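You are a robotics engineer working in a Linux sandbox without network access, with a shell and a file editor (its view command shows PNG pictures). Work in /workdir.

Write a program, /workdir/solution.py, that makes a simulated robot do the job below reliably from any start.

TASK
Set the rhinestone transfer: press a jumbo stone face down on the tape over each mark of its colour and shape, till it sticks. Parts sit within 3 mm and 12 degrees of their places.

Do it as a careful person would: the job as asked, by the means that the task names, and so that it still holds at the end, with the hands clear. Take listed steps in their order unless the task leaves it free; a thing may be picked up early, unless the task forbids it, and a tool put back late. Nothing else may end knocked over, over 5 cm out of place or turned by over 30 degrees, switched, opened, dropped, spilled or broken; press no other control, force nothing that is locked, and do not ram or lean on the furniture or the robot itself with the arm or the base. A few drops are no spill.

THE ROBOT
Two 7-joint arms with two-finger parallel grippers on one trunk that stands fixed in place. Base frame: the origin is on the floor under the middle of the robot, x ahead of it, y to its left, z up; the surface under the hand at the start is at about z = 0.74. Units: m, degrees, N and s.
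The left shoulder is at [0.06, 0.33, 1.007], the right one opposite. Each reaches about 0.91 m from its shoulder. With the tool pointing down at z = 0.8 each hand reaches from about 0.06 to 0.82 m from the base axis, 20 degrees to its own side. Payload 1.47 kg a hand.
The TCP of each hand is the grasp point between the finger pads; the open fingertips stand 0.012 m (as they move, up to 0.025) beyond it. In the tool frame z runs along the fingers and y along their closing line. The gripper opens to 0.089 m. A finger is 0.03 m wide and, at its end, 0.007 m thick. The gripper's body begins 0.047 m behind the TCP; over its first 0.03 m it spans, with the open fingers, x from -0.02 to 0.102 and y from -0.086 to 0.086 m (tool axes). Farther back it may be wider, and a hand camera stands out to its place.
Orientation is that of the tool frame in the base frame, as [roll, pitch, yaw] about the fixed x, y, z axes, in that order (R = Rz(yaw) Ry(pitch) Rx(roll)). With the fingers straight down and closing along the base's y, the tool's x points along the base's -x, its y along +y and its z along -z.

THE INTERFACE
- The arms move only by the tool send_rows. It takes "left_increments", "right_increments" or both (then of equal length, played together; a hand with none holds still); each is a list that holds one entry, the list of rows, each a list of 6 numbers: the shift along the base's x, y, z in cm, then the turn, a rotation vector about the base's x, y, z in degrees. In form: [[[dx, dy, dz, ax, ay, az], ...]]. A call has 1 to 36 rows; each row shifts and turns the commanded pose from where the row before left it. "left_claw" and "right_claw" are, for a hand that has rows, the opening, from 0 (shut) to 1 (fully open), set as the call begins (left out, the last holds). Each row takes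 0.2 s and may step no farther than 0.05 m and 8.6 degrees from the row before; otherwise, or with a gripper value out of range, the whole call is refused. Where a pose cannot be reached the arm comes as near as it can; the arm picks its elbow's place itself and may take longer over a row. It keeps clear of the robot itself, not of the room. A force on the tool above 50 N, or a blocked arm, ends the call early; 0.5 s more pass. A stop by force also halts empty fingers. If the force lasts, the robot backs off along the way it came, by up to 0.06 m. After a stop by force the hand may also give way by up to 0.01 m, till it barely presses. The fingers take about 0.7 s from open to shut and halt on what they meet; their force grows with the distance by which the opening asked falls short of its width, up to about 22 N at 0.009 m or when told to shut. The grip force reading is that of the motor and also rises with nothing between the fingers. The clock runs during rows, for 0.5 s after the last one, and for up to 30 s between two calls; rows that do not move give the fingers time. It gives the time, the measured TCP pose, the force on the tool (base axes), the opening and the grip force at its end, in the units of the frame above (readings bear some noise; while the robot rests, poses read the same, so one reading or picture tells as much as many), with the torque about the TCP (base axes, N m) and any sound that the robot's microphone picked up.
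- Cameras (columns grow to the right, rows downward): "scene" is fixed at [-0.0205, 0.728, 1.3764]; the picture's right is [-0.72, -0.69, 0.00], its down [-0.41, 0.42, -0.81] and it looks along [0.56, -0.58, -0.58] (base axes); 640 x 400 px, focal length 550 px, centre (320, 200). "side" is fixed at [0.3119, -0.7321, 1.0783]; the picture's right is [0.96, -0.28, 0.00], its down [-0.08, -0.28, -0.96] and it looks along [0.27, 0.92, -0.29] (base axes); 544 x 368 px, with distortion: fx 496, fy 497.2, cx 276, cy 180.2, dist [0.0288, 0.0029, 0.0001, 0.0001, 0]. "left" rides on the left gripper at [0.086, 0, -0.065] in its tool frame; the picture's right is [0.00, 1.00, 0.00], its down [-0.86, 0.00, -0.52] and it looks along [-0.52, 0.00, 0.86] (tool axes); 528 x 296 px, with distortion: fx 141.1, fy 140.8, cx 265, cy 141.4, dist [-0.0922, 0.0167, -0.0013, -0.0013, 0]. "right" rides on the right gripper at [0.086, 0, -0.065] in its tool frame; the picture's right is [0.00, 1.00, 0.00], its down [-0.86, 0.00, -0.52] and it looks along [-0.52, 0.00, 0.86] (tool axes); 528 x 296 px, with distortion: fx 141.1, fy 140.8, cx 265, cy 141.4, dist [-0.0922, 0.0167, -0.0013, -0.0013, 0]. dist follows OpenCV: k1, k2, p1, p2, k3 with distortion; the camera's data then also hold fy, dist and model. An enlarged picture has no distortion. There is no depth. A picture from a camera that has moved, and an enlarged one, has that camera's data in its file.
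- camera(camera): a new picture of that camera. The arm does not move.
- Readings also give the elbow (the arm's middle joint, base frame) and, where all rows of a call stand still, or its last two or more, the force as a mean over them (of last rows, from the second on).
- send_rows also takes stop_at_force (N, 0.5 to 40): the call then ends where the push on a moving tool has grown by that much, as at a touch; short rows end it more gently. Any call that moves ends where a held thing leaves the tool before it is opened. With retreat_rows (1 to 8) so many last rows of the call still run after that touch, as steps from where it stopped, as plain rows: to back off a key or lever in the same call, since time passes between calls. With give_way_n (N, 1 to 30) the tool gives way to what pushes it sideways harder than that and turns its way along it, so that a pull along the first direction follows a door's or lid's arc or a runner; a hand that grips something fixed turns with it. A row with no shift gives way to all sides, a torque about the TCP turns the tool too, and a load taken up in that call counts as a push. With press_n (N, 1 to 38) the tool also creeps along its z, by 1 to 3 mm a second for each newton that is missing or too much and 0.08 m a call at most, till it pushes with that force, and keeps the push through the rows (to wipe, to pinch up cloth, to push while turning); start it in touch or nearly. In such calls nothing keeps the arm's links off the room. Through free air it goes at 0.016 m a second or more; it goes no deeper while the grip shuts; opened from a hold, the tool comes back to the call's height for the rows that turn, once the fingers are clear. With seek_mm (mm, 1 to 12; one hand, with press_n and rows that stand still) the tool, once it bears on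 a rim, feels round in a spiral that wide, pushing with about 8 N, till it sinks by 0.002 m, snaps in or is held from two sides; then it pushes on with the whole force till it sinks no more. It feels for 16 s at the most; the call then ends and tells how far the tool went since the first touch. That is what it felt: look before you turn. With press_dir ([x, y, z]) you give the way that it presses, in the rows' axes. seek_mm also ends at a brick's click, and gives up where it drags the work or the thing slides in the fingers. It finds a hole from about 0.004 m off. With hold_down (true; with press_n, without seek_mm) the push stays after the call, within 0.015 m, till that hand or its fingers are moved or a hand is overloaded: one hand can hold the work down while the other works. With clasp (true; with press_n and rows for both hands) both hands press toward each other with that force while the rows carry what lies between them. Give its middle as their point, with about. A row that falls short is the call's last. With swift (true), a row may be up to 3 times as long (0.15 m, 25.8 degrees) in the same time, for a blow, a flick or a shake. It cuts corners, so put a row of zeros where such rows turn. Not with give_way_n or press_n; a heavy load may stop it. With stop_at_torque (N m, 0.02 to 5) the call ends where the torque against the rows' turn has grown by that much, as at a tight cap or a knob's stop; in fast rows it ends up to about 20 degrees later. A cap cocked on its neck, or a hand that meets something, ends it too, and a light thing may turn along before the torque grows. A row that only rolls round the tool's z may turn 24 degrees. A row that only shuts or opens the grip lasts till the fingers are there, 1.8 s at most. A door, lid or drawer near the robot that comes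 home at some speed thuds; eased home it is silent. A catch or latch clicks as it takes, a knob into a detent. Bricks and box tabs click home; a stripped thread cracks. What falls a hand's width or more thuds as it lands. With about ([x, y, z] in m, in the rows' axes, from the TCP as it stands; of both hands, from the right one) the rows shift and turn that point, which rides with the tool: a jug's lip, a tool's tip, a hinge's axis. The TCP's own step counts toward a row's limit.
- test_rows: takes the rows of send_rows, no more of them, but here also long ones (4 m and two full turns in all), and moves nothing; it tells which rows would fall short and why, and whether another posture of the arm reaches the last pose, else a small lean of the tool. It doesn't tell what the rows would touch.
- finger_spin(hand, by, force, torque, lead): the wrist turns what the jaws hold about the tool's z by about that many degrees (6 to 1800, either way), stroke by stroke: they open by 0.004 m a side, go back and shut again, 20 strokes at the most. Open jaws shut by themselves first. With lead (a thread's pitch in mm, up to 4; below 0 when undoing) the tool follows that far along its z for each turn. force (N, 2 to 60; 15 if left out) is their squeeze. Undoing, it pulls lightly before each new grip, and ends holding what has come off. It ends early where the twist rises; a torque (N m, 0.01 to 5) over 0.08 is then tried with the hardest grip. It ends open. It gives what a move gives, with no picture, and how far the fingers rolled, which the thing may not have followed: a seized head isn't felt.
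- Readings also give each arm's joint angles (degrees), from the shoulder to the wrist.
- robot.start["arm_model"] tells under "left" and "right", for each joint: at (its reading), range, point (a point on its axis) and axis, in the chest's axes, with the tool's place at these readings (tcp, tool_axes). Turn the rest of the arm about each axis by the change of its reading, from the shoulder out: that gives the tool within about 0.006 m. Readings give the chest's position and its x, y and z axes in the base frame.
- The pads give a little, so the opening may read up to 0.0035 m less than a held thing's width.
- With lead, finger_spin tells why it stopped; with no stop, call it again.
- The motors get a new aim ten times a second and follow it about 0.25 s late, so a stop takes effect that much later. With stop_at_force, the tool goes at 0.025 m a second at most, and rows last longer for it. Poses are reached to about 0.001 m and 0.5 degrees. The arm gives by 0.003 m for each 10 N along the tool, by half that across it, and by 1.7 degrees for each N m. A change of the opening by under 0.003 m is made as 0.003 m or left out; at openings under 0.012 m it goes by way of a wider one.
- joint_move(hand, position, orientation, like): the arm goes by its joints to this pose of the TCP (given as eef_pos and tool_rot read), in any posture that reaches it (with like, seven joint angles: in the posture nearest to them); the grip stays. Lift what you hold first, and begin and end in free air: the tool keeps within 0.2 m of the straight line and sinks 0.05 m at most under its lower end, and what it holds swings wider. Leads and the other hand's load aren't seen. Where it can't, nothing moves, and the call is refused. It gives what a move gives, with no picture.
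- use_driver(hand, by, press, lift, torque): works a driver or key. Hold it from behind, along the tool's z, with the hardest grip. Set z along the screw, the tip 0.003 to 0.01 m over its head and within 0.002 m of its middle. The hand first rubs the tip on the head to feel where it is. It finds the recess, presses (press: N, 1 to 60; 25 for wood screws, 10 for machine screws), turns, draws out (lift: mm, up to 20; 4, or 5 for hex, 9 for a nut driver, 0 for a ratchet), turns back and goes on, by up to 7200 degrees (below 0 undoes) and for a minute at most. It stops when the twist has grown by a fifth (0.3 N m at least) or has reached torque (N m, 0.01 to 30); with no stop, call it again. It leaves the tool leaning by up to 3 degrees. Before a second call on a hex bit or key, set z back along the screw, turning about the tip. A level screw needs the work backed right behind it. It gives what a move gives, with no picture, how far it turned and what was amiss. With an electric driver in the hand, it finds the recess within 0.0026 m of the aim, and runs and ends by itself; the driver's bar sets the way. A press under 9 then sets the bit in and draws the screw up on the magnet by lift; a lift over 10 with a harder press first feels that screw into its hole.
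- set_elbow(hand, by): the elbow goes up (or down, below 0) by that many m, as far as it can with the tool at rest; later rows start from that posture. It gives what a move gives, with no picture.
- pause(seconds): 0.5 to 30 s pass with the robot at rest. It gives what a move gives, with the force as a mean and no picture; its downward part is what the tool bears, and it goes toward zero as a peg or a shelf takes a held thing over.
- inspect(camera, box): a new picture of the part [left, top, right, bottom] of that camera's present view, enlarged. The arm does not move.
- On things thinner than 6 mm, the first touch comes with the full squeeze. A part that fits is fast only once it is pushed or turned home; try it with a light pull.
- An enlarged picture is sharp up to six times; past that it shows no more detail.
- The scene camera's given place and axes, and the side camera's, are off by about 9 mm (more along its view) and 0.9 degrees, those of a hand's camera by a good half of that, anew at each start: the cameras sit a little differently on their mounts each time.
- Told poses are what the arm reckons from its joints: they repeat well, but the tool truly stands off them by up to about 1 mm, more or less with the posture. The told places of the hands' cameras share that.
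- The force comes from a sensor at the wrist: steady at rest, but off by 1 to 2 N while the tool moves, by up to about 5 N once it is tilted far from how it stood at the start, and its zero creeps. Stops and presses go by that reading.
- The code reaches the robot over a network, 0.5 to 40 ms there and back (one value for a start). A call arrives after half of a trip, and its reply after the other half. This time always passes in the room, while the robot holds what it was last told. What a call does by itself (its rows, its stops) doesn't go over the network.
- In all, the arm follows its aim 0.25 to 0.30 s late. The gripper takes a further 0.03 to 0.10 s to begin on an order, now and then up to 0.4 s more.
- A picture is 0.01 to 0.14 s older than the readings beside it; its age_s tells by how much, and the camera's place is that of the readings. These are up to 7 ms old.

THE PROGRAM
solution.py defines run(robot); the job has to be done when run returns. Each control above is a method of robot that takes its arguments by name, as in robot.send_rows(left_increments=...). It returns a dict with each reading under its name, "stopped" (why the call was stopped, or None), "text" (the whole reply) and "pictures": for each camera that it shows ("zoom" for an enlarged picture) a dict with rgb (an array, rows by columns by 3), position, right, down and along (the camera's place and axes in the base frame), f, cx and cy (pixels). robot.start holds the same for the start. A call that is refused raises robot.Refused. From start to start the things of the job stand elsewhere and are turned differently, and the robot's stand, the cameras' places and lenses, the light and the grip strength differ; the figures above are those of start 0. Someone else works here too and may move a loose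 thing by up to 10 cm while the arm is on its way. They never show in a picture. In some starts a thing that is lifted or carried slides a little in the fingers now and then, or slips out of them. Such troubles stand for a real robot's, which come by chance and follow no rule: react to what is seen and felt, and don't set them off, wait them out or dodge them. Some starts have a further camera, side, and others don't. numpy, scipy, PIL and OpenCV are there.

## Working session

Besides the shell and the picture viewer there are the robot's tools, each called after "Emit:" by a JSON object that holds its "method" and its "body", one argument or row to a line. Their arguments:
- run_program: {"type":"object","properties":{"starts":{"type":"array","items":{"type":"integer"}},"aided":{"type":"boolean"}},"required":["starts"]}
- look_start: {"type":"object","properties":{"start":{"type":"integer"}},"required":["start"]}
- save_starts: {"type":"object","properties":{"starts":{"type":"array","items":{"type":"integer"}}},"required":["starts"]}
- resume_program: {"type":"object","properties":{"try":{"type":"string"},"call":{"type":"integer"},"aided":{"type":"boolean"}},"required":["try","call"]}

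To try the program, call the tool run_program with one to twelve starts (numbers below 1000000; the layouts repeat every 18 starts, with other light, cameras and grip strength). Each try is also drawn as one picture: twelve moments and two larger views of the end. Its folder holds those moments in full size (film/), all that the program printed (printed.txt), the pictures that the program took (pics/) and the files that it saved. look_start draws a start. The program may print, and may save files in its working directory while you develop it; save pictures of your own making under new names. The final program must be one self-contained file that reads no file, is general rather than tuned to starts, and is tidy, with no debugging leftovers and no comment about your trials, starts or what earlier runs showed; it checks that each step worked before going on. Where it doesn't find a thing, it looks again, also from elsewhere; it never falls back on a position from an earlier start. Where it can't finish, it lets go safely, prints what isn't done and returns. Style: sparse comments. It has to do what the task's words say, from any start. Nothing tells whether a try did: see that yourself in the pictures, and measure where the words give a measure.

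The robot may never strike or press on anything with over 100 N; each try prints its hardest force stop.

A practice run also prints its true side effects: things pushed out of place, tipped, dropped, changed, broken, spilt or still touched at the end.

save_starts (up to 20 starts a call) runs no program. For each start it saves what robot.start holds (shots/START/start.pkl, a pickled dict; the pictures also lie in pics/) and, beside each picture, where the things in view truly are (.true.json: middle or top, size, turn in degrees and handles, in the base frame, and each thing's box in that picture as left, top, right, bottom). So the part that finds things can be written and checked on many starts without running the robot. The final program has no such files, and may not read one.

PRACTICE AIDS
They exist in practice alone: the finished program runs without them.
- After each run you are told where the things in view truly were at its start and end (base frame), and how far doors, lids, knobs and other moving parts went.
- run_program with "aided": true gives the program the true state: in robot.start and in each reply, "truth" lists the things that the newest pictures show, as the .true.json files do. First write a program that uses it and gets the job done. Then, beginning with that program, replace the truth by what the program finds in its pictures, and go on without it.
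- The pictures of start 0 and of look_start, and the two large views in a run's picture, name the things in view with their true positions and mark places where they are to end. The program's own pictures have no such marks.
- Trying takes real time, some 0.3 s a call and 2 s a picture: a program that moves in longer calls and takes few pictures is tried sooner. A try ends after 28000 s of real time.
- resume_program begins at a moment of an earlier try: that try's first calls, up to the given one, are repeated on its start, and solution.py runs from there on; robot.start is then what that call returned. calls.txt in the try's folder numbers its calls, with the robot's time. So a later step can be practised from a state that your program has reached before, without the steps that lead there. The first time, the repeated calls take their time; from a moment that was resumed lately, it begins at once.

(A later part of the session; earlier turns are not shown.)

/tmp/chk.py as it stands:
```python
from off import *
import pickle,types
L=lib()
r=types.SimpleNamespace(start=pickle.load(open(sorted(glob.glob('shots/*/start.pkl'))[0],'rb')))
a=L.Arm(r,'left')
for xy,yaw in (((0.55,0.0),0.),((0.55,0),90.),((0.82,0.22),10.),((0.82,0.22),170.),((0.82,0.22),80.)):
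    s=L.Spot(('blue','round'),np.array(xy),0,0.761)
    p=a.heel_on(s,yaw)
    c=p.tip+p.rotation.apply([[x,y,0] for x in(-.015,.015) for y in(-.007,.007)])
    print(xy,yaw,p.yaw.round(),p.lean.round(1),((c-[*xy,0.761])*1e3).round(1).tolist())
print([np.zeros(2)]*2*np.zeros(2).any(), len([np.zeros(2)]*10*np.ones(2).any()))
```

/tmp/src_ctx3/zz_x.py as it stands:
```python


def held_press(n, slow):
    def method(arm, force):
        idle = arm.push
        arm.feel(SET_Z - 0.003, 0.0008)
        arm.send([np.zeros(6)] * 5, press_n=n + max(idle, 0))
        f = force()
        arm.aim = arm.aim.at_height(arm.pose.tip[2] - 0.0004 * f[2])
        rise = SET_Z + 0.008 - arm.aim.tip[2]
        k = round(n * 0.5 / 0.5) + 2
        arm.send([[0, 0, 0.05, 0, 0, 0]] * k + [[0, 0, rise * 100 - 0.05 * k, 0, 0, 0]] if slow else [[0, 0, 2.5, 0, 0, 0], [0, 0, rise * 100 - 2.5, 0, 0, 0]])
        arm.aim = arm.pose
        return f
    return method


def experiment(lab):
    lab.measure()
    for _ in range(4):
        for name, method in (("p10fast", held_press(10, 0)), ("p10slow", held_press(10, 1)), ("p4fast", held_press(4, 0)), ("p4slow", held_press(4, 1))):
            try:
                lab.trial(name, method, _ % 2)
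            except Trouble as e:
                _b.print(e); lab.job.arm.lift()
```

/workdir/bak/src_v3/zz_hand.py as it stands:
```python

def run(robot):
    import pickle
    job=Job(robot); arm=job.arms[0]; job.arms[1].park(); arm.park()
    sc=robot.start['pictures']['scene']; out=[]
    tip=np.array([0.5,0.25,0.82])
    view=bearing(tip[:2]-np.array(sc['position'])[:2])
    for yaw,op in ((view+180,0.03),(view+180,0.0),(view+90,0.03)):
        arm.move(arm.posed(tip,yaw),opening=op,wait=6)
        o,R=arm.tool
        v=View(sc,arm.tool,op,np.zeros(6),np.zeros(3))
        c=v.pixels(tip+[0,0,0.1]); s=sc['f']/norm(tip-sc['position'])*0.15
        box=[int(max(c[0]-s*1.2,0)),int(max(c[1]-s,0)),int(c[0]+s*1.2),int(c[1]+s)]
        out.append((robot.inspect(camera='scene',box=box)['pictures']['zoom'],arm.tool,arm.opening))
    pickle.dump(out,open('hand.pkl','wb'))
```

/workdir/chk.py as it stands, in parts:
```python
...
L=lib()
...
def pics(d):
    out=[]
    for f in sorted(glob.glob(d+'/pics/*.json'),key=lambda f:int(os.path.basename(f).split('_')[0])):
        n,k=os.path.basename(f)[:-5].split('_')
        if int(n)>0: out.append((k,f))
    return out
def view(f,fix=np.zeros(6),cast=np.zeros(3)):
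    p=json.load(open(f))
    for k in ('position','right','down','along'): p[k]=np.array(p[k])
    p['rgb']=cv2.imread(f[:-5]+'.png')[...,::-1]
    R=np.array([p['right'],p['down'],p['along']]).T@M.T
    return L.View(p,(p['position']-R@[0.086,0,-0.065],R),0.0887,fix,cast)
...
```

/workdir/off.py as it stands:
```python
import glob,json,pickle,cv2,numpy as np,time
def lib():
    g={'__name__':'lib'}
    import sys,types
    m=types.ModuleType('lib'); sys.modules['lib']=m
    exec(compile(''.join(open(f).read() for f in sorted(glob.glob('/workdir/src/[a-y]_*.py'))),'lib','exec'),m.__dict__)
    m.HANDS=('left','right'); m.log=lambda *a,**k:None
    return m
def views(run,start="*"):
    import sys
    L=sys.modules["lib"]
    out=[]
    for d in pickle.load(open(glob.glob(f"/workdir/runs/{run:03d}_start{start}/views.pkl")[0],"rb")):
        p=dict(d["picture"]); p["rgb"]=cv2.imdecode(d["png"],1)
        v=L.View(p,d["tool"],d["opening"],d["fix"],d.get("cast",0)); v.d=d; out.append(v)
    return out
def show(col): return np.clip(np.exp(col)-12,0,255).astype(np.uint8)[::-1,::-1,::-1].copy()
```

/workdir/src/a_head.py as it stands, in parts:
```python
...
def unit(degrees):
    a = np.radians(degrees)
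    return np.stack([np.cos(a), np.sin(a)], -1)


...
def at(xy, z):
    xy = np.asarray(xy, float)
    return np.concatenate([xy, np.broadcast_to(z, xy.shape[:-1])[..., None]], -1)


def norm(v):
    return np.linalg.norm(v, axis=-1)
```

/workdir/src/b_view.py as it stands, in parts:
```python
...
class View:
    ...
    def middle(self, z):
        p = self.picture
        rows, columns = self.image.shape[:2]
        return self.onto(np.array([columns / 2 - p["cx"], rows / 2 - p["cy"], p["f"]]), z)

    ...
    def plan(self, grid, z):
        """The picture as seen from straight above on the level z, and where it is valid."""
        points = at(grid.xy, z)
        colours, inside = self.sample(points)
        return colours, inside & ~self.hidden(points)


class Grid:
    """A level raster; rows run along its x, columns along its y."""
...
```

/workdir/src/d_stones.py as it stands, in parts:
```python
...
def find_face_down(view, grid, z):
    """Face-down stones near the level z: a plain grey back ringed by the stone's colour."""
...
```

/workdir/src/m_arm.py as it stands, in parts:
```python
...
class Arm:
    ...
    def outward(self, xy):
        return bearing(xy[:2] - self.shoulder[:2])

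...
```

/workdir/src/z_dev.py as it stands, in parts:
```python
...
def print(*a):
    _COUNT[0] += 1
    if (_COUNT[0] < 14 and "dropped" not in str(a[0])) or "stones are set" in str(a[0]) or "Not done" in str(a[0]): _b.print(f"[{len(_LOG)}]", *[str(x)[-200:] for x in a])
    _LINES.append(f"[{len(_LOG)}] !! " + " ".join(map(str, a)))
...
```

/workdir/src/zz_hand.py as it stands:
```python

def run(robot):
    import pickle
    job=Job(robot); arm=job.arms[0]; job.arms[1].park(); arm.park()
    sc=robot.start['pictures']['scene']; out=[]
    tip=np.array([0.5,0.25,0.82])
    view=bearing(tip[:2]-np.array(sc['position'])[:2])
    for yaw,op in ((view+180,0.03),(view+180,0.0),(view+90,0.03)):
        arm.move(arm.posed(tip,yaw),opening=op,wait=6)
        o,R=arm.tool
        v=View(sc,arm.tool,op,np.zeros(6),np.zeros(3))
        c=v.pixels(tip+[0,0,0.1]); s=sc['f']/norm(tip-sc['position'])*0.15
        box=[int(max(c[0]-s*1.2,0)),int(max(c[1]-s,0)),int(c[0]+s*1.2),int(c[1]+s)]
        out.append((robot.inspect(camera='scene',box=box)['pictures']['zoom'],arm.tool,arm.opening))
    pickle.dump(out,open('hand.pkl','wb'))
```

View /workdir/v/m1.png

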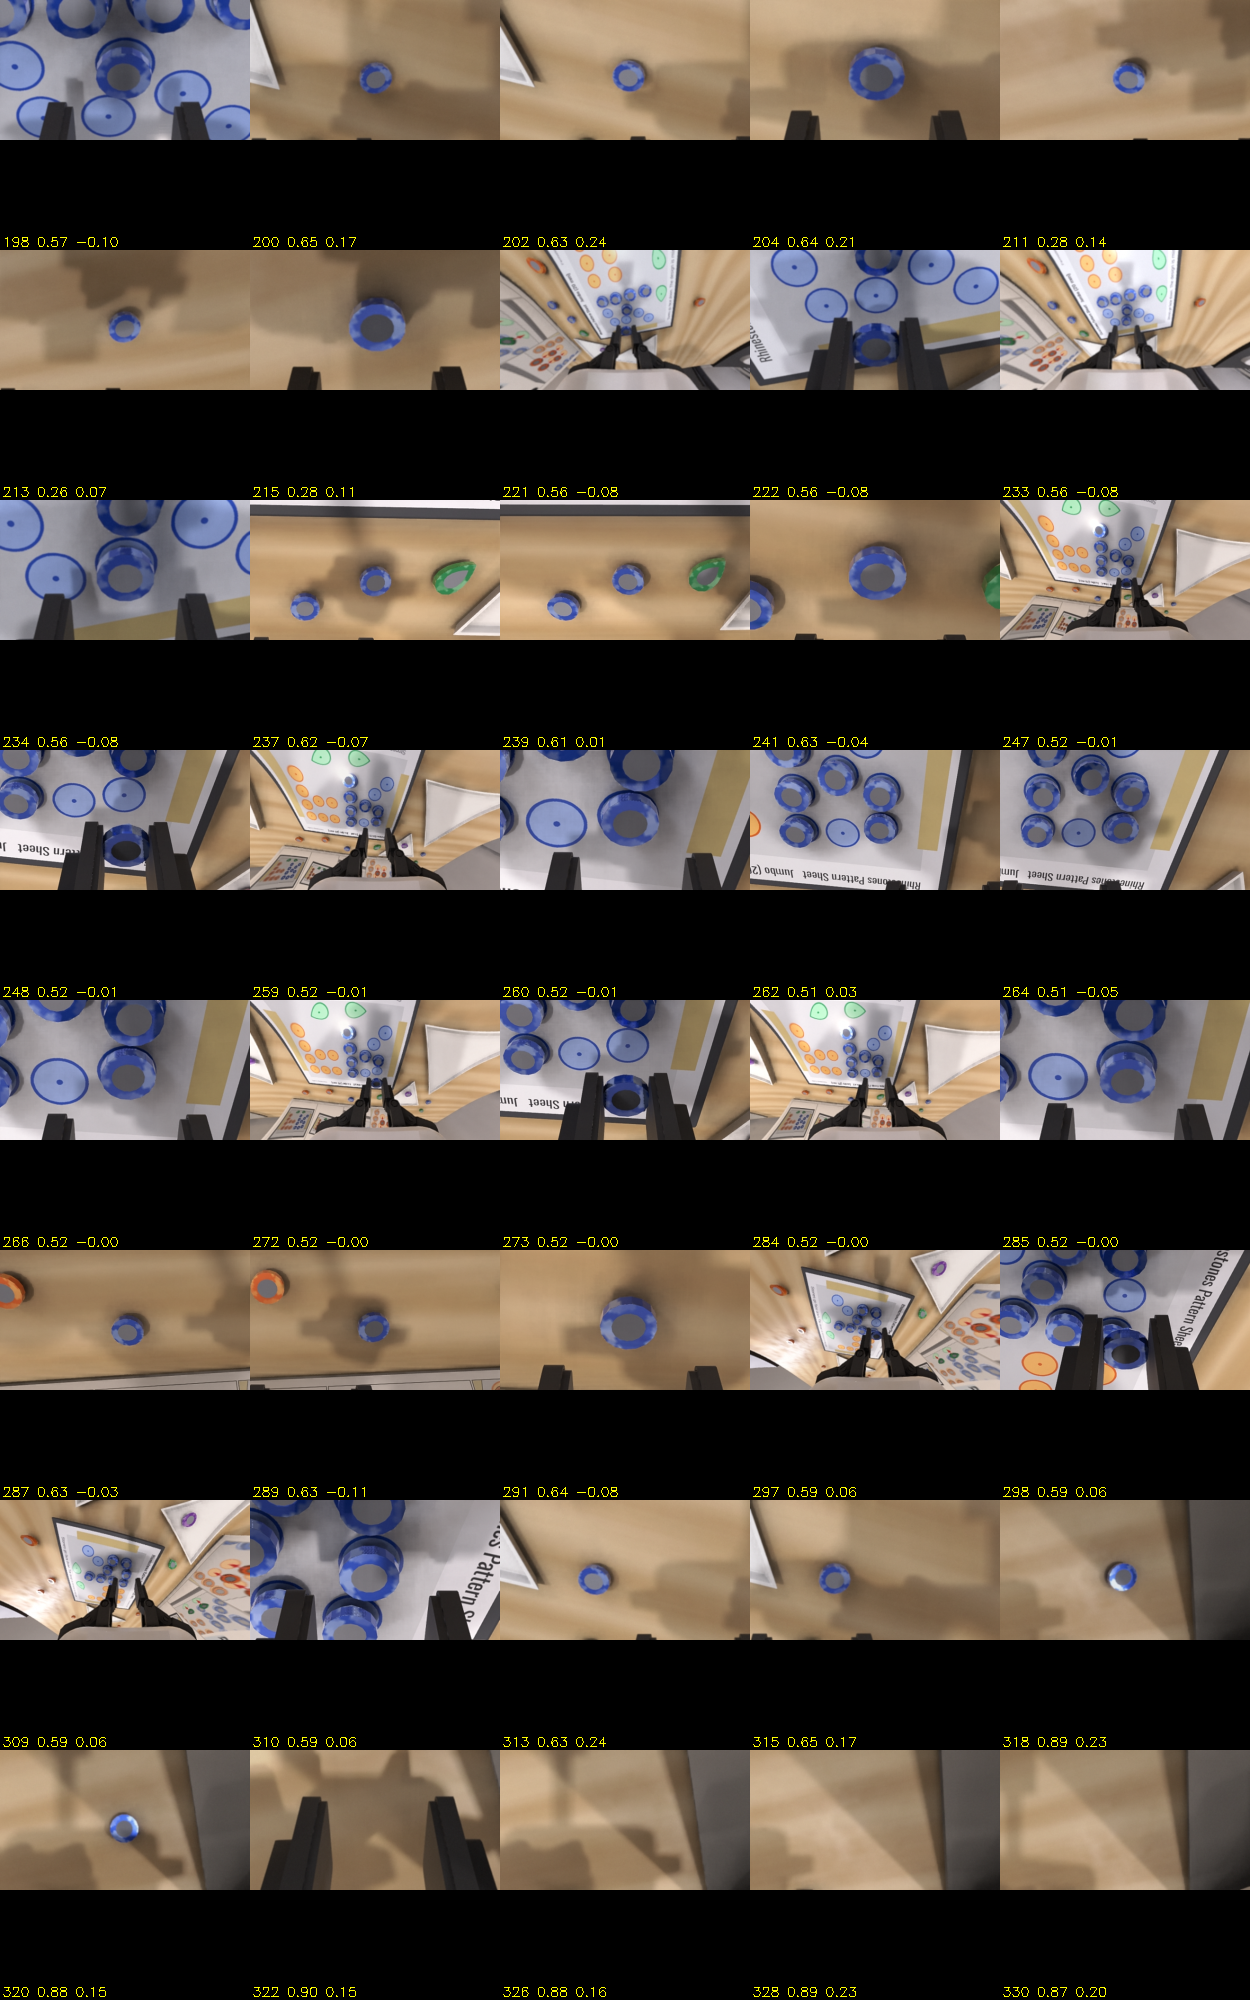

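```bash
cd /workdir; cat > t9.py <<'EOF'
import sys,cv2,json,numpy as np
from chk import pics,view,L
d='runs/055_start63005'
C=[l.split() for l in open(d+'/calls.txt')]; C=[c for c in C if len(c)>3]
shots=[int(c[0]) for c in C if c[3] in('inspect','camera')]
P=dict(zip(shots,pics(d)))
g=L.Grid((0.86,0.13),0.17,0.0012)
T=[]
for n,(k,f) in P.items():
    if 330<n<700 or n<73:
        v=view(f)
        if v.eye[2]<1.0: continue
        c,ok=v.plan(g,L.LOOSE_Z)
        if ok[g.middle[0]-30:g.middle[0]+50,g.middle[1]-20:g.middle[1]+60].mean()>0.6:
            im=np.clip(np.exp(c)-12,0,255).astype(np.uint8)[...,::-1]*ok[...,None]
            im=np.ascontiguousarray(im[::-1,::-1]).astype(np.uint8)
            cv2.putText(im,f"{n} {v.eye[0]:.2f} {v.eye[1]:.2f}",(2,14),0,0.45,(0,255,255),1); T.append(im)
print(len(T)); T=T[:15]
while len(T)%5: T.append(np.zeros_like(T[0]))
cv2.imwrite('v/a1.png',np.vstack([np.hstack(T[i:i+5]) for i in range(0,len(T),5)]))
for n in (318,320):
    v=view(P[n][1]); print(n,[(s.kind,s.xy.round(3)) for s in L.find_face_down(v,L.Grid(v.middle(L.LOOSE_Z),0.06,0.0007),L.LOOSE_Z)])
EOF
python t9.py
```

```text
18
318 [(('blue', 'round'), array([0.855, 0.159]))]
320 [(('blue', 'round'), array([0.855, 0.158]))]
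```

View /workdir/v/a1.png

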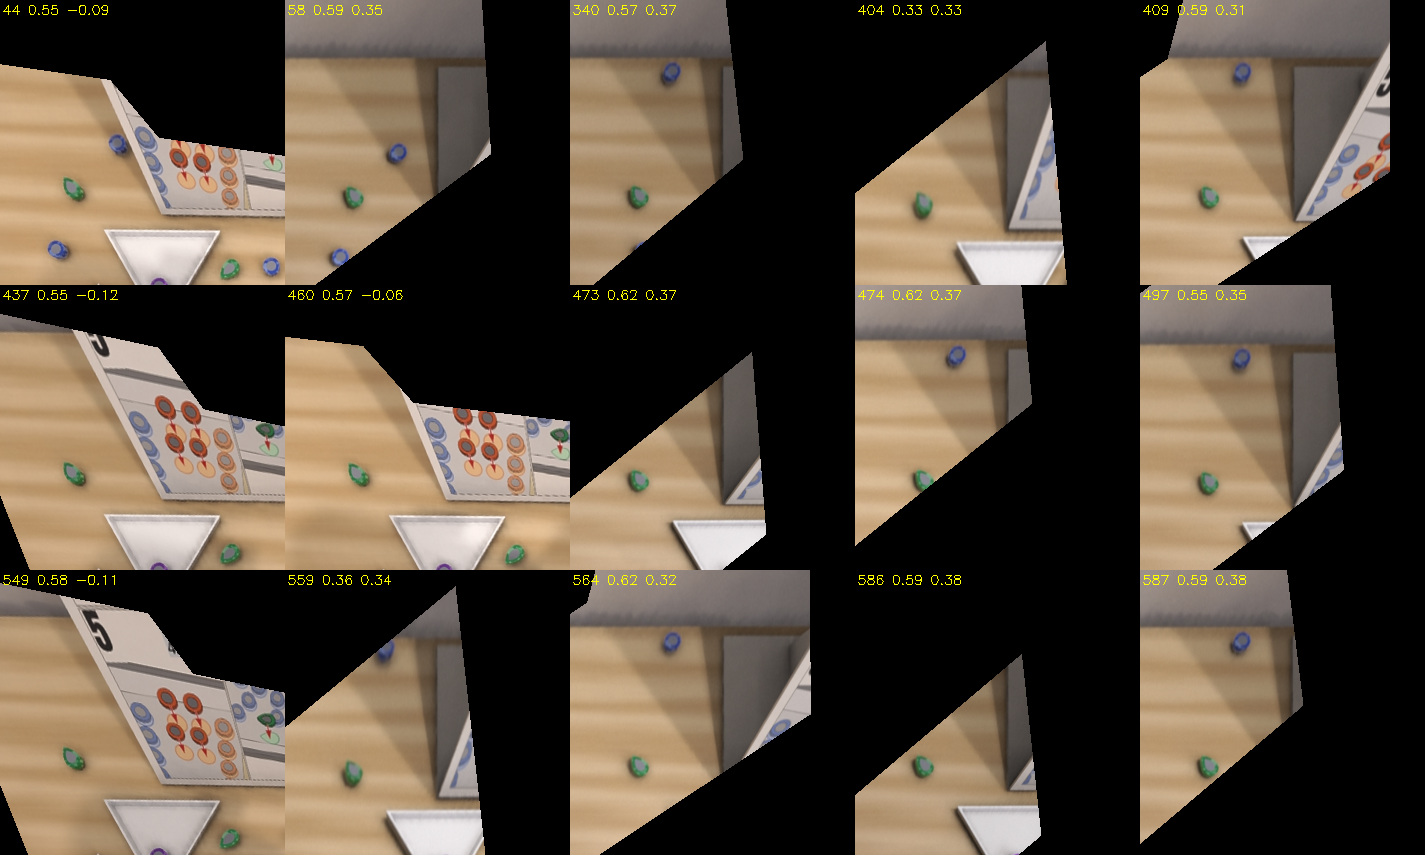

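```bash
cd /workdir; cat >> t9.py <<'EOF'
for n in (340,409,474,497,564,587):
    v=view(P[n][1]); print(n,[(s.kind,s.xy.round(3),round(s.score,2)) for s in L.find_face_down(v,L.Grid((0.94,0.18),0.04,0.001),L.LOOSE_Z)])
import pickle,glob,types
st=pickle.load(open(sorted(glob.glob('shots/*/start.pkl'))[0],'rb'))
arm=L.Arm(types.SimpleNamespace(start=st),'left')
print('shoulder',arm.shoulder,'span',arm.span,'back',arm.wrist_back,'aside',arm.wrist_aside)
for xy in ((0.855,0.159),(0.90,0.17),(0.92,0.175),(0.942,0.179)):
    for z in (0.749,0.785):
        tip=np.array([*xy,z]); way=L.unit(arm.outward(tip))
        cos,sin=L.unit(np.arange(90)).T; zz=L.at(sin[:,None]*way,-cos)
        w=tip-arm.wrist_back*zz-arm.shoulder
        r=np.hypot((w*zz).sum(1),L.norm(np.cross(w,zz))-arm.wrist_aside)-arm.span
        print(xy,z,'dist %.3f'%L.norm(tip-arm.shoulder),'lean',(r<=0).argmax() if (r<=0).any() else None,'min',r.min().round(3),r.argmin())
EOF
python t9.py; grep -n "start\b" src/zz_x.py src/zz_l2.py src/zz_hand.py | head; ls runs/042_start68408
```

```text
18
318 [(('blue', 'round'), array([0.855, 0.159]))]
320 [(('blue', 'round'), array([0.855, 0.158]))]
340 []
409 []
474 [(('blue', 'round'), array([0.948, 0.177]), 0.32)]
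497 []
564 []
587 [(('blue', 'round'), array([0.947, 0.178]), 0.31)]
shoulder [0.0601 0.3301 1.007 ] span 0.6348812512972628 back 0.27180904 aside 0.07591717707000442
(0.855, 0.159) 0.749 dist 0.853 lean 24 min -0.064 88
(0.855, 0.159) 0.785 dist 0.843 lean 24 min -0.074 59
(0.9, 0.17) 0.749 dist 0.893 lean 38 min -0.024 89
(0.9, 0.17) 0.785 dist 0.883 lean 37 min -0.034 60
(0.92, 0.175) 0.749 dist 0.911 lean 49 min -0.006 58
(0.92, 0.175) 0.785 dist 0.902 lean 45 min -0.016 60
(0.942, 0.179) 0.749 dist 0.931 lean None min 0.014 58
(0.942, 0.179) 0.785 dist 0.922 lean None min 0.005 60
src/zz_l2.py:4:    arm = Arm.__new__(Arm); arm.robot, arm.hand, arm.reading, arm.side = robot, "left", robot.start, 1
src/zz_hand.py:5:    sc=robot.start['pictures']['scene']; out=[]
calls.txt
film
film.png
pics
printed.txt
solution.py
```

```bash
cd /workdir; cmp solution.py runs/055_start82810/solution.py && echo same file as tested; grep -nE '\blog\(|open\(|truth|pickle|imwrite|imread|import ' solution.py; grep -n '#' solution.py | grep -v -- '-----'; python seq.py runs/055_start73816 | cut -c1-700; cat ov.py | head -30
python - <<'EOF'
import cv2,glob,numpy as np
f=sorted(glob.glob('runs/055_start82810/film/*.png'))
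a,b=[cv2.imread(x,0) for x in (f[0],f[-1])]
im=np.dstack([b,b,a])[250:400,150:480]
cv2.imwrite('v/a1.png',cv2.resize(im,None,fx=3,fy=3,interpolation=cv2.INTER_CUBIC))
for name,(y0,y1,x0,x1) in dict(cardL=(345,398,255,330),cardR=(325,380,370,450),board=(185,265,300,400)).items():
    t=a[y0+8:y1-8,x0+8:x1-8]; r=cv2.matchTemplate(b[y0:y1,x0:x1],t,cv2.TM_CCOEFF_NORMED); print(name,np.array(np.unravel_index(r.argmax(),r.shape))-8,r.max().round(2))
EOF
cat runs/055_start82810/pics/000_scene.json 2>/dev/null | head -c 500
```

```text
same file as tested
2:from dataclasses import dataclass, field, replace
4:import cv2
5:import numpy as np
6:from scipy import ndimage, optimize
7:from scipy.spatial.transform import Rotation
67:        self.image = np.log(picture["rgb"].astype(np.float32) + 12) - np.float32(cast)
9:# The parts (m). Hues are bearings of (red, blue) against green, in the order of the instruction card.
18:# The gripper and how it is used (m, degrees, N).
454:# Outer points of the fingers, the knuckles, the body and, last, the camera: in tool axes from the fingertips.
806:        self.placed = {}  # mark: its stone, both in the board's axes
807:        self.held = None  # in the hand's axes, z from the fingertips
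841:    # ---- looking
974:        # In a tray or on the board a stone stands proud of all but other stones; a face-up one is gripped at its foot.
987:    # ---- planning
1056:    # ---- handling
1171:                # It sits lower in the fingers than thought, which also corrects its sighting.
[1-100 sJsJsisisisisisissisisisisisisi4si4si4si4ssi4si4si4si4sisisisis5ciscis10ci]...[176-202 sisisis7cis10ci]...[278-284 sisisis].[310-376 sisisissi4si4si4si4ssi4si4si4si4sissisisis10].[402-403 sJ].......[579-594 sisisis10].[620-675 sisissis7i4si4si4si4ssi4si4si4si4si].[701-717 ssisisis10].[743-979 sisci20sci20s143isci20sci20ssJ]
"""Overlay of first and last scene frame, and of the first survey against the last review's wide views (plan at table level)."""
from plan import *
def tile(d):
    f=sorted(glob.glob(d+'/film/*.png')); a,b=[cv2.cvtColor(cv2.imread(x),6) for x in (f[0],f[-1])]
    sc=cv2.resize(np.dstack([b,b,a]),(320,200),interpolation=cv2.INTER_AREA)
    out,views,board=calib(d); tb=L.Table(views,board); g=L.Grid((0.72,board[1]),(0.16,0.34),0.0016)
    P=pics(d); w=[i for i,(k,f) in enumerate(P) if k!='zoom'][-2]; hand=P[w][0]
    pl=[view(P[i][1],*out[hand]).plan(g,0.74) for i in (w-1,w)]
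    im=np.where(pl[0][1][...,None],pl[0][0],pl[1][0])
    im=np.clip((np.exp(im)-12)*1.15,0,255).astype(np.uint8)[...,::-1].copy()
    e=abs(tb.grid.read(tb.in_wide,g.xy))<0.002; e[:,::2]=False; im[e]=(0,0,255)
    im=im[::-1,::-1][:200].copy(); cv2.putText(sc,d.split('start')[1],(2,14),0,0.5,(0,255,255),1)
    return np.hstack([sc[:,:250] if 0 else sc,im[:,30:-30]])
if __name__=='__main__':
    from multiprocessing import Pool
    with Pool(2) as p: T=p.map(tile,sorted(glob.glob('runs/%03d_start*'%int(sys.argv[1]))))
    while len(T)%2: T.append(T[0]*0)
    cv2.imwrite('v/m2.png',np.vstack([np.hstack(T[i:i+2]) for i in range(0,len(T),2)]))
cardL [ 5 -5] 0.82
cardR [ 8 -5] 0.74
board [0 0] 0.81
{"position": [0.7324, -0.0502, 1.7929], "right": [0.2506, 0.9681, 0.0], "down": [0.9475, -0.2452, -0.2052], "along": [-0.1986, 0.0514, -0.9787], "f": 528.3, "cx": 320.0, "cy": 200.0, "age_s": 0.076}
```

View /workdir/v/a1.png

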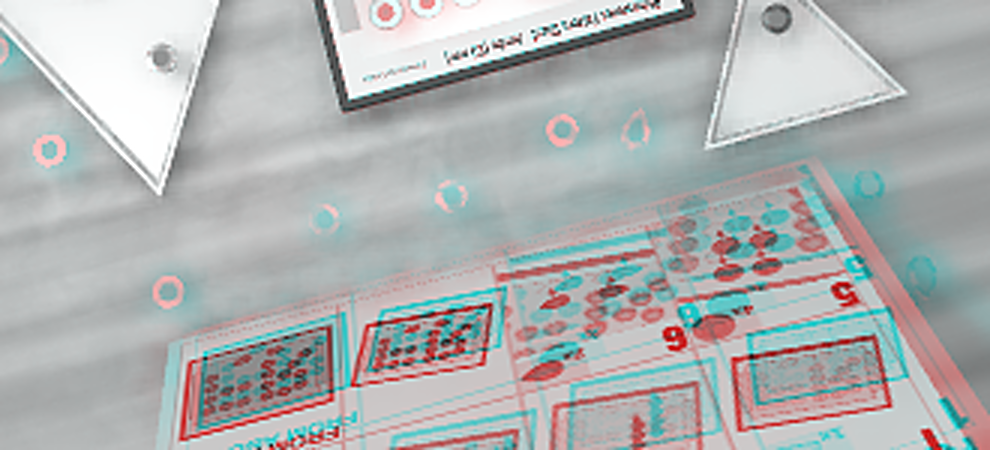

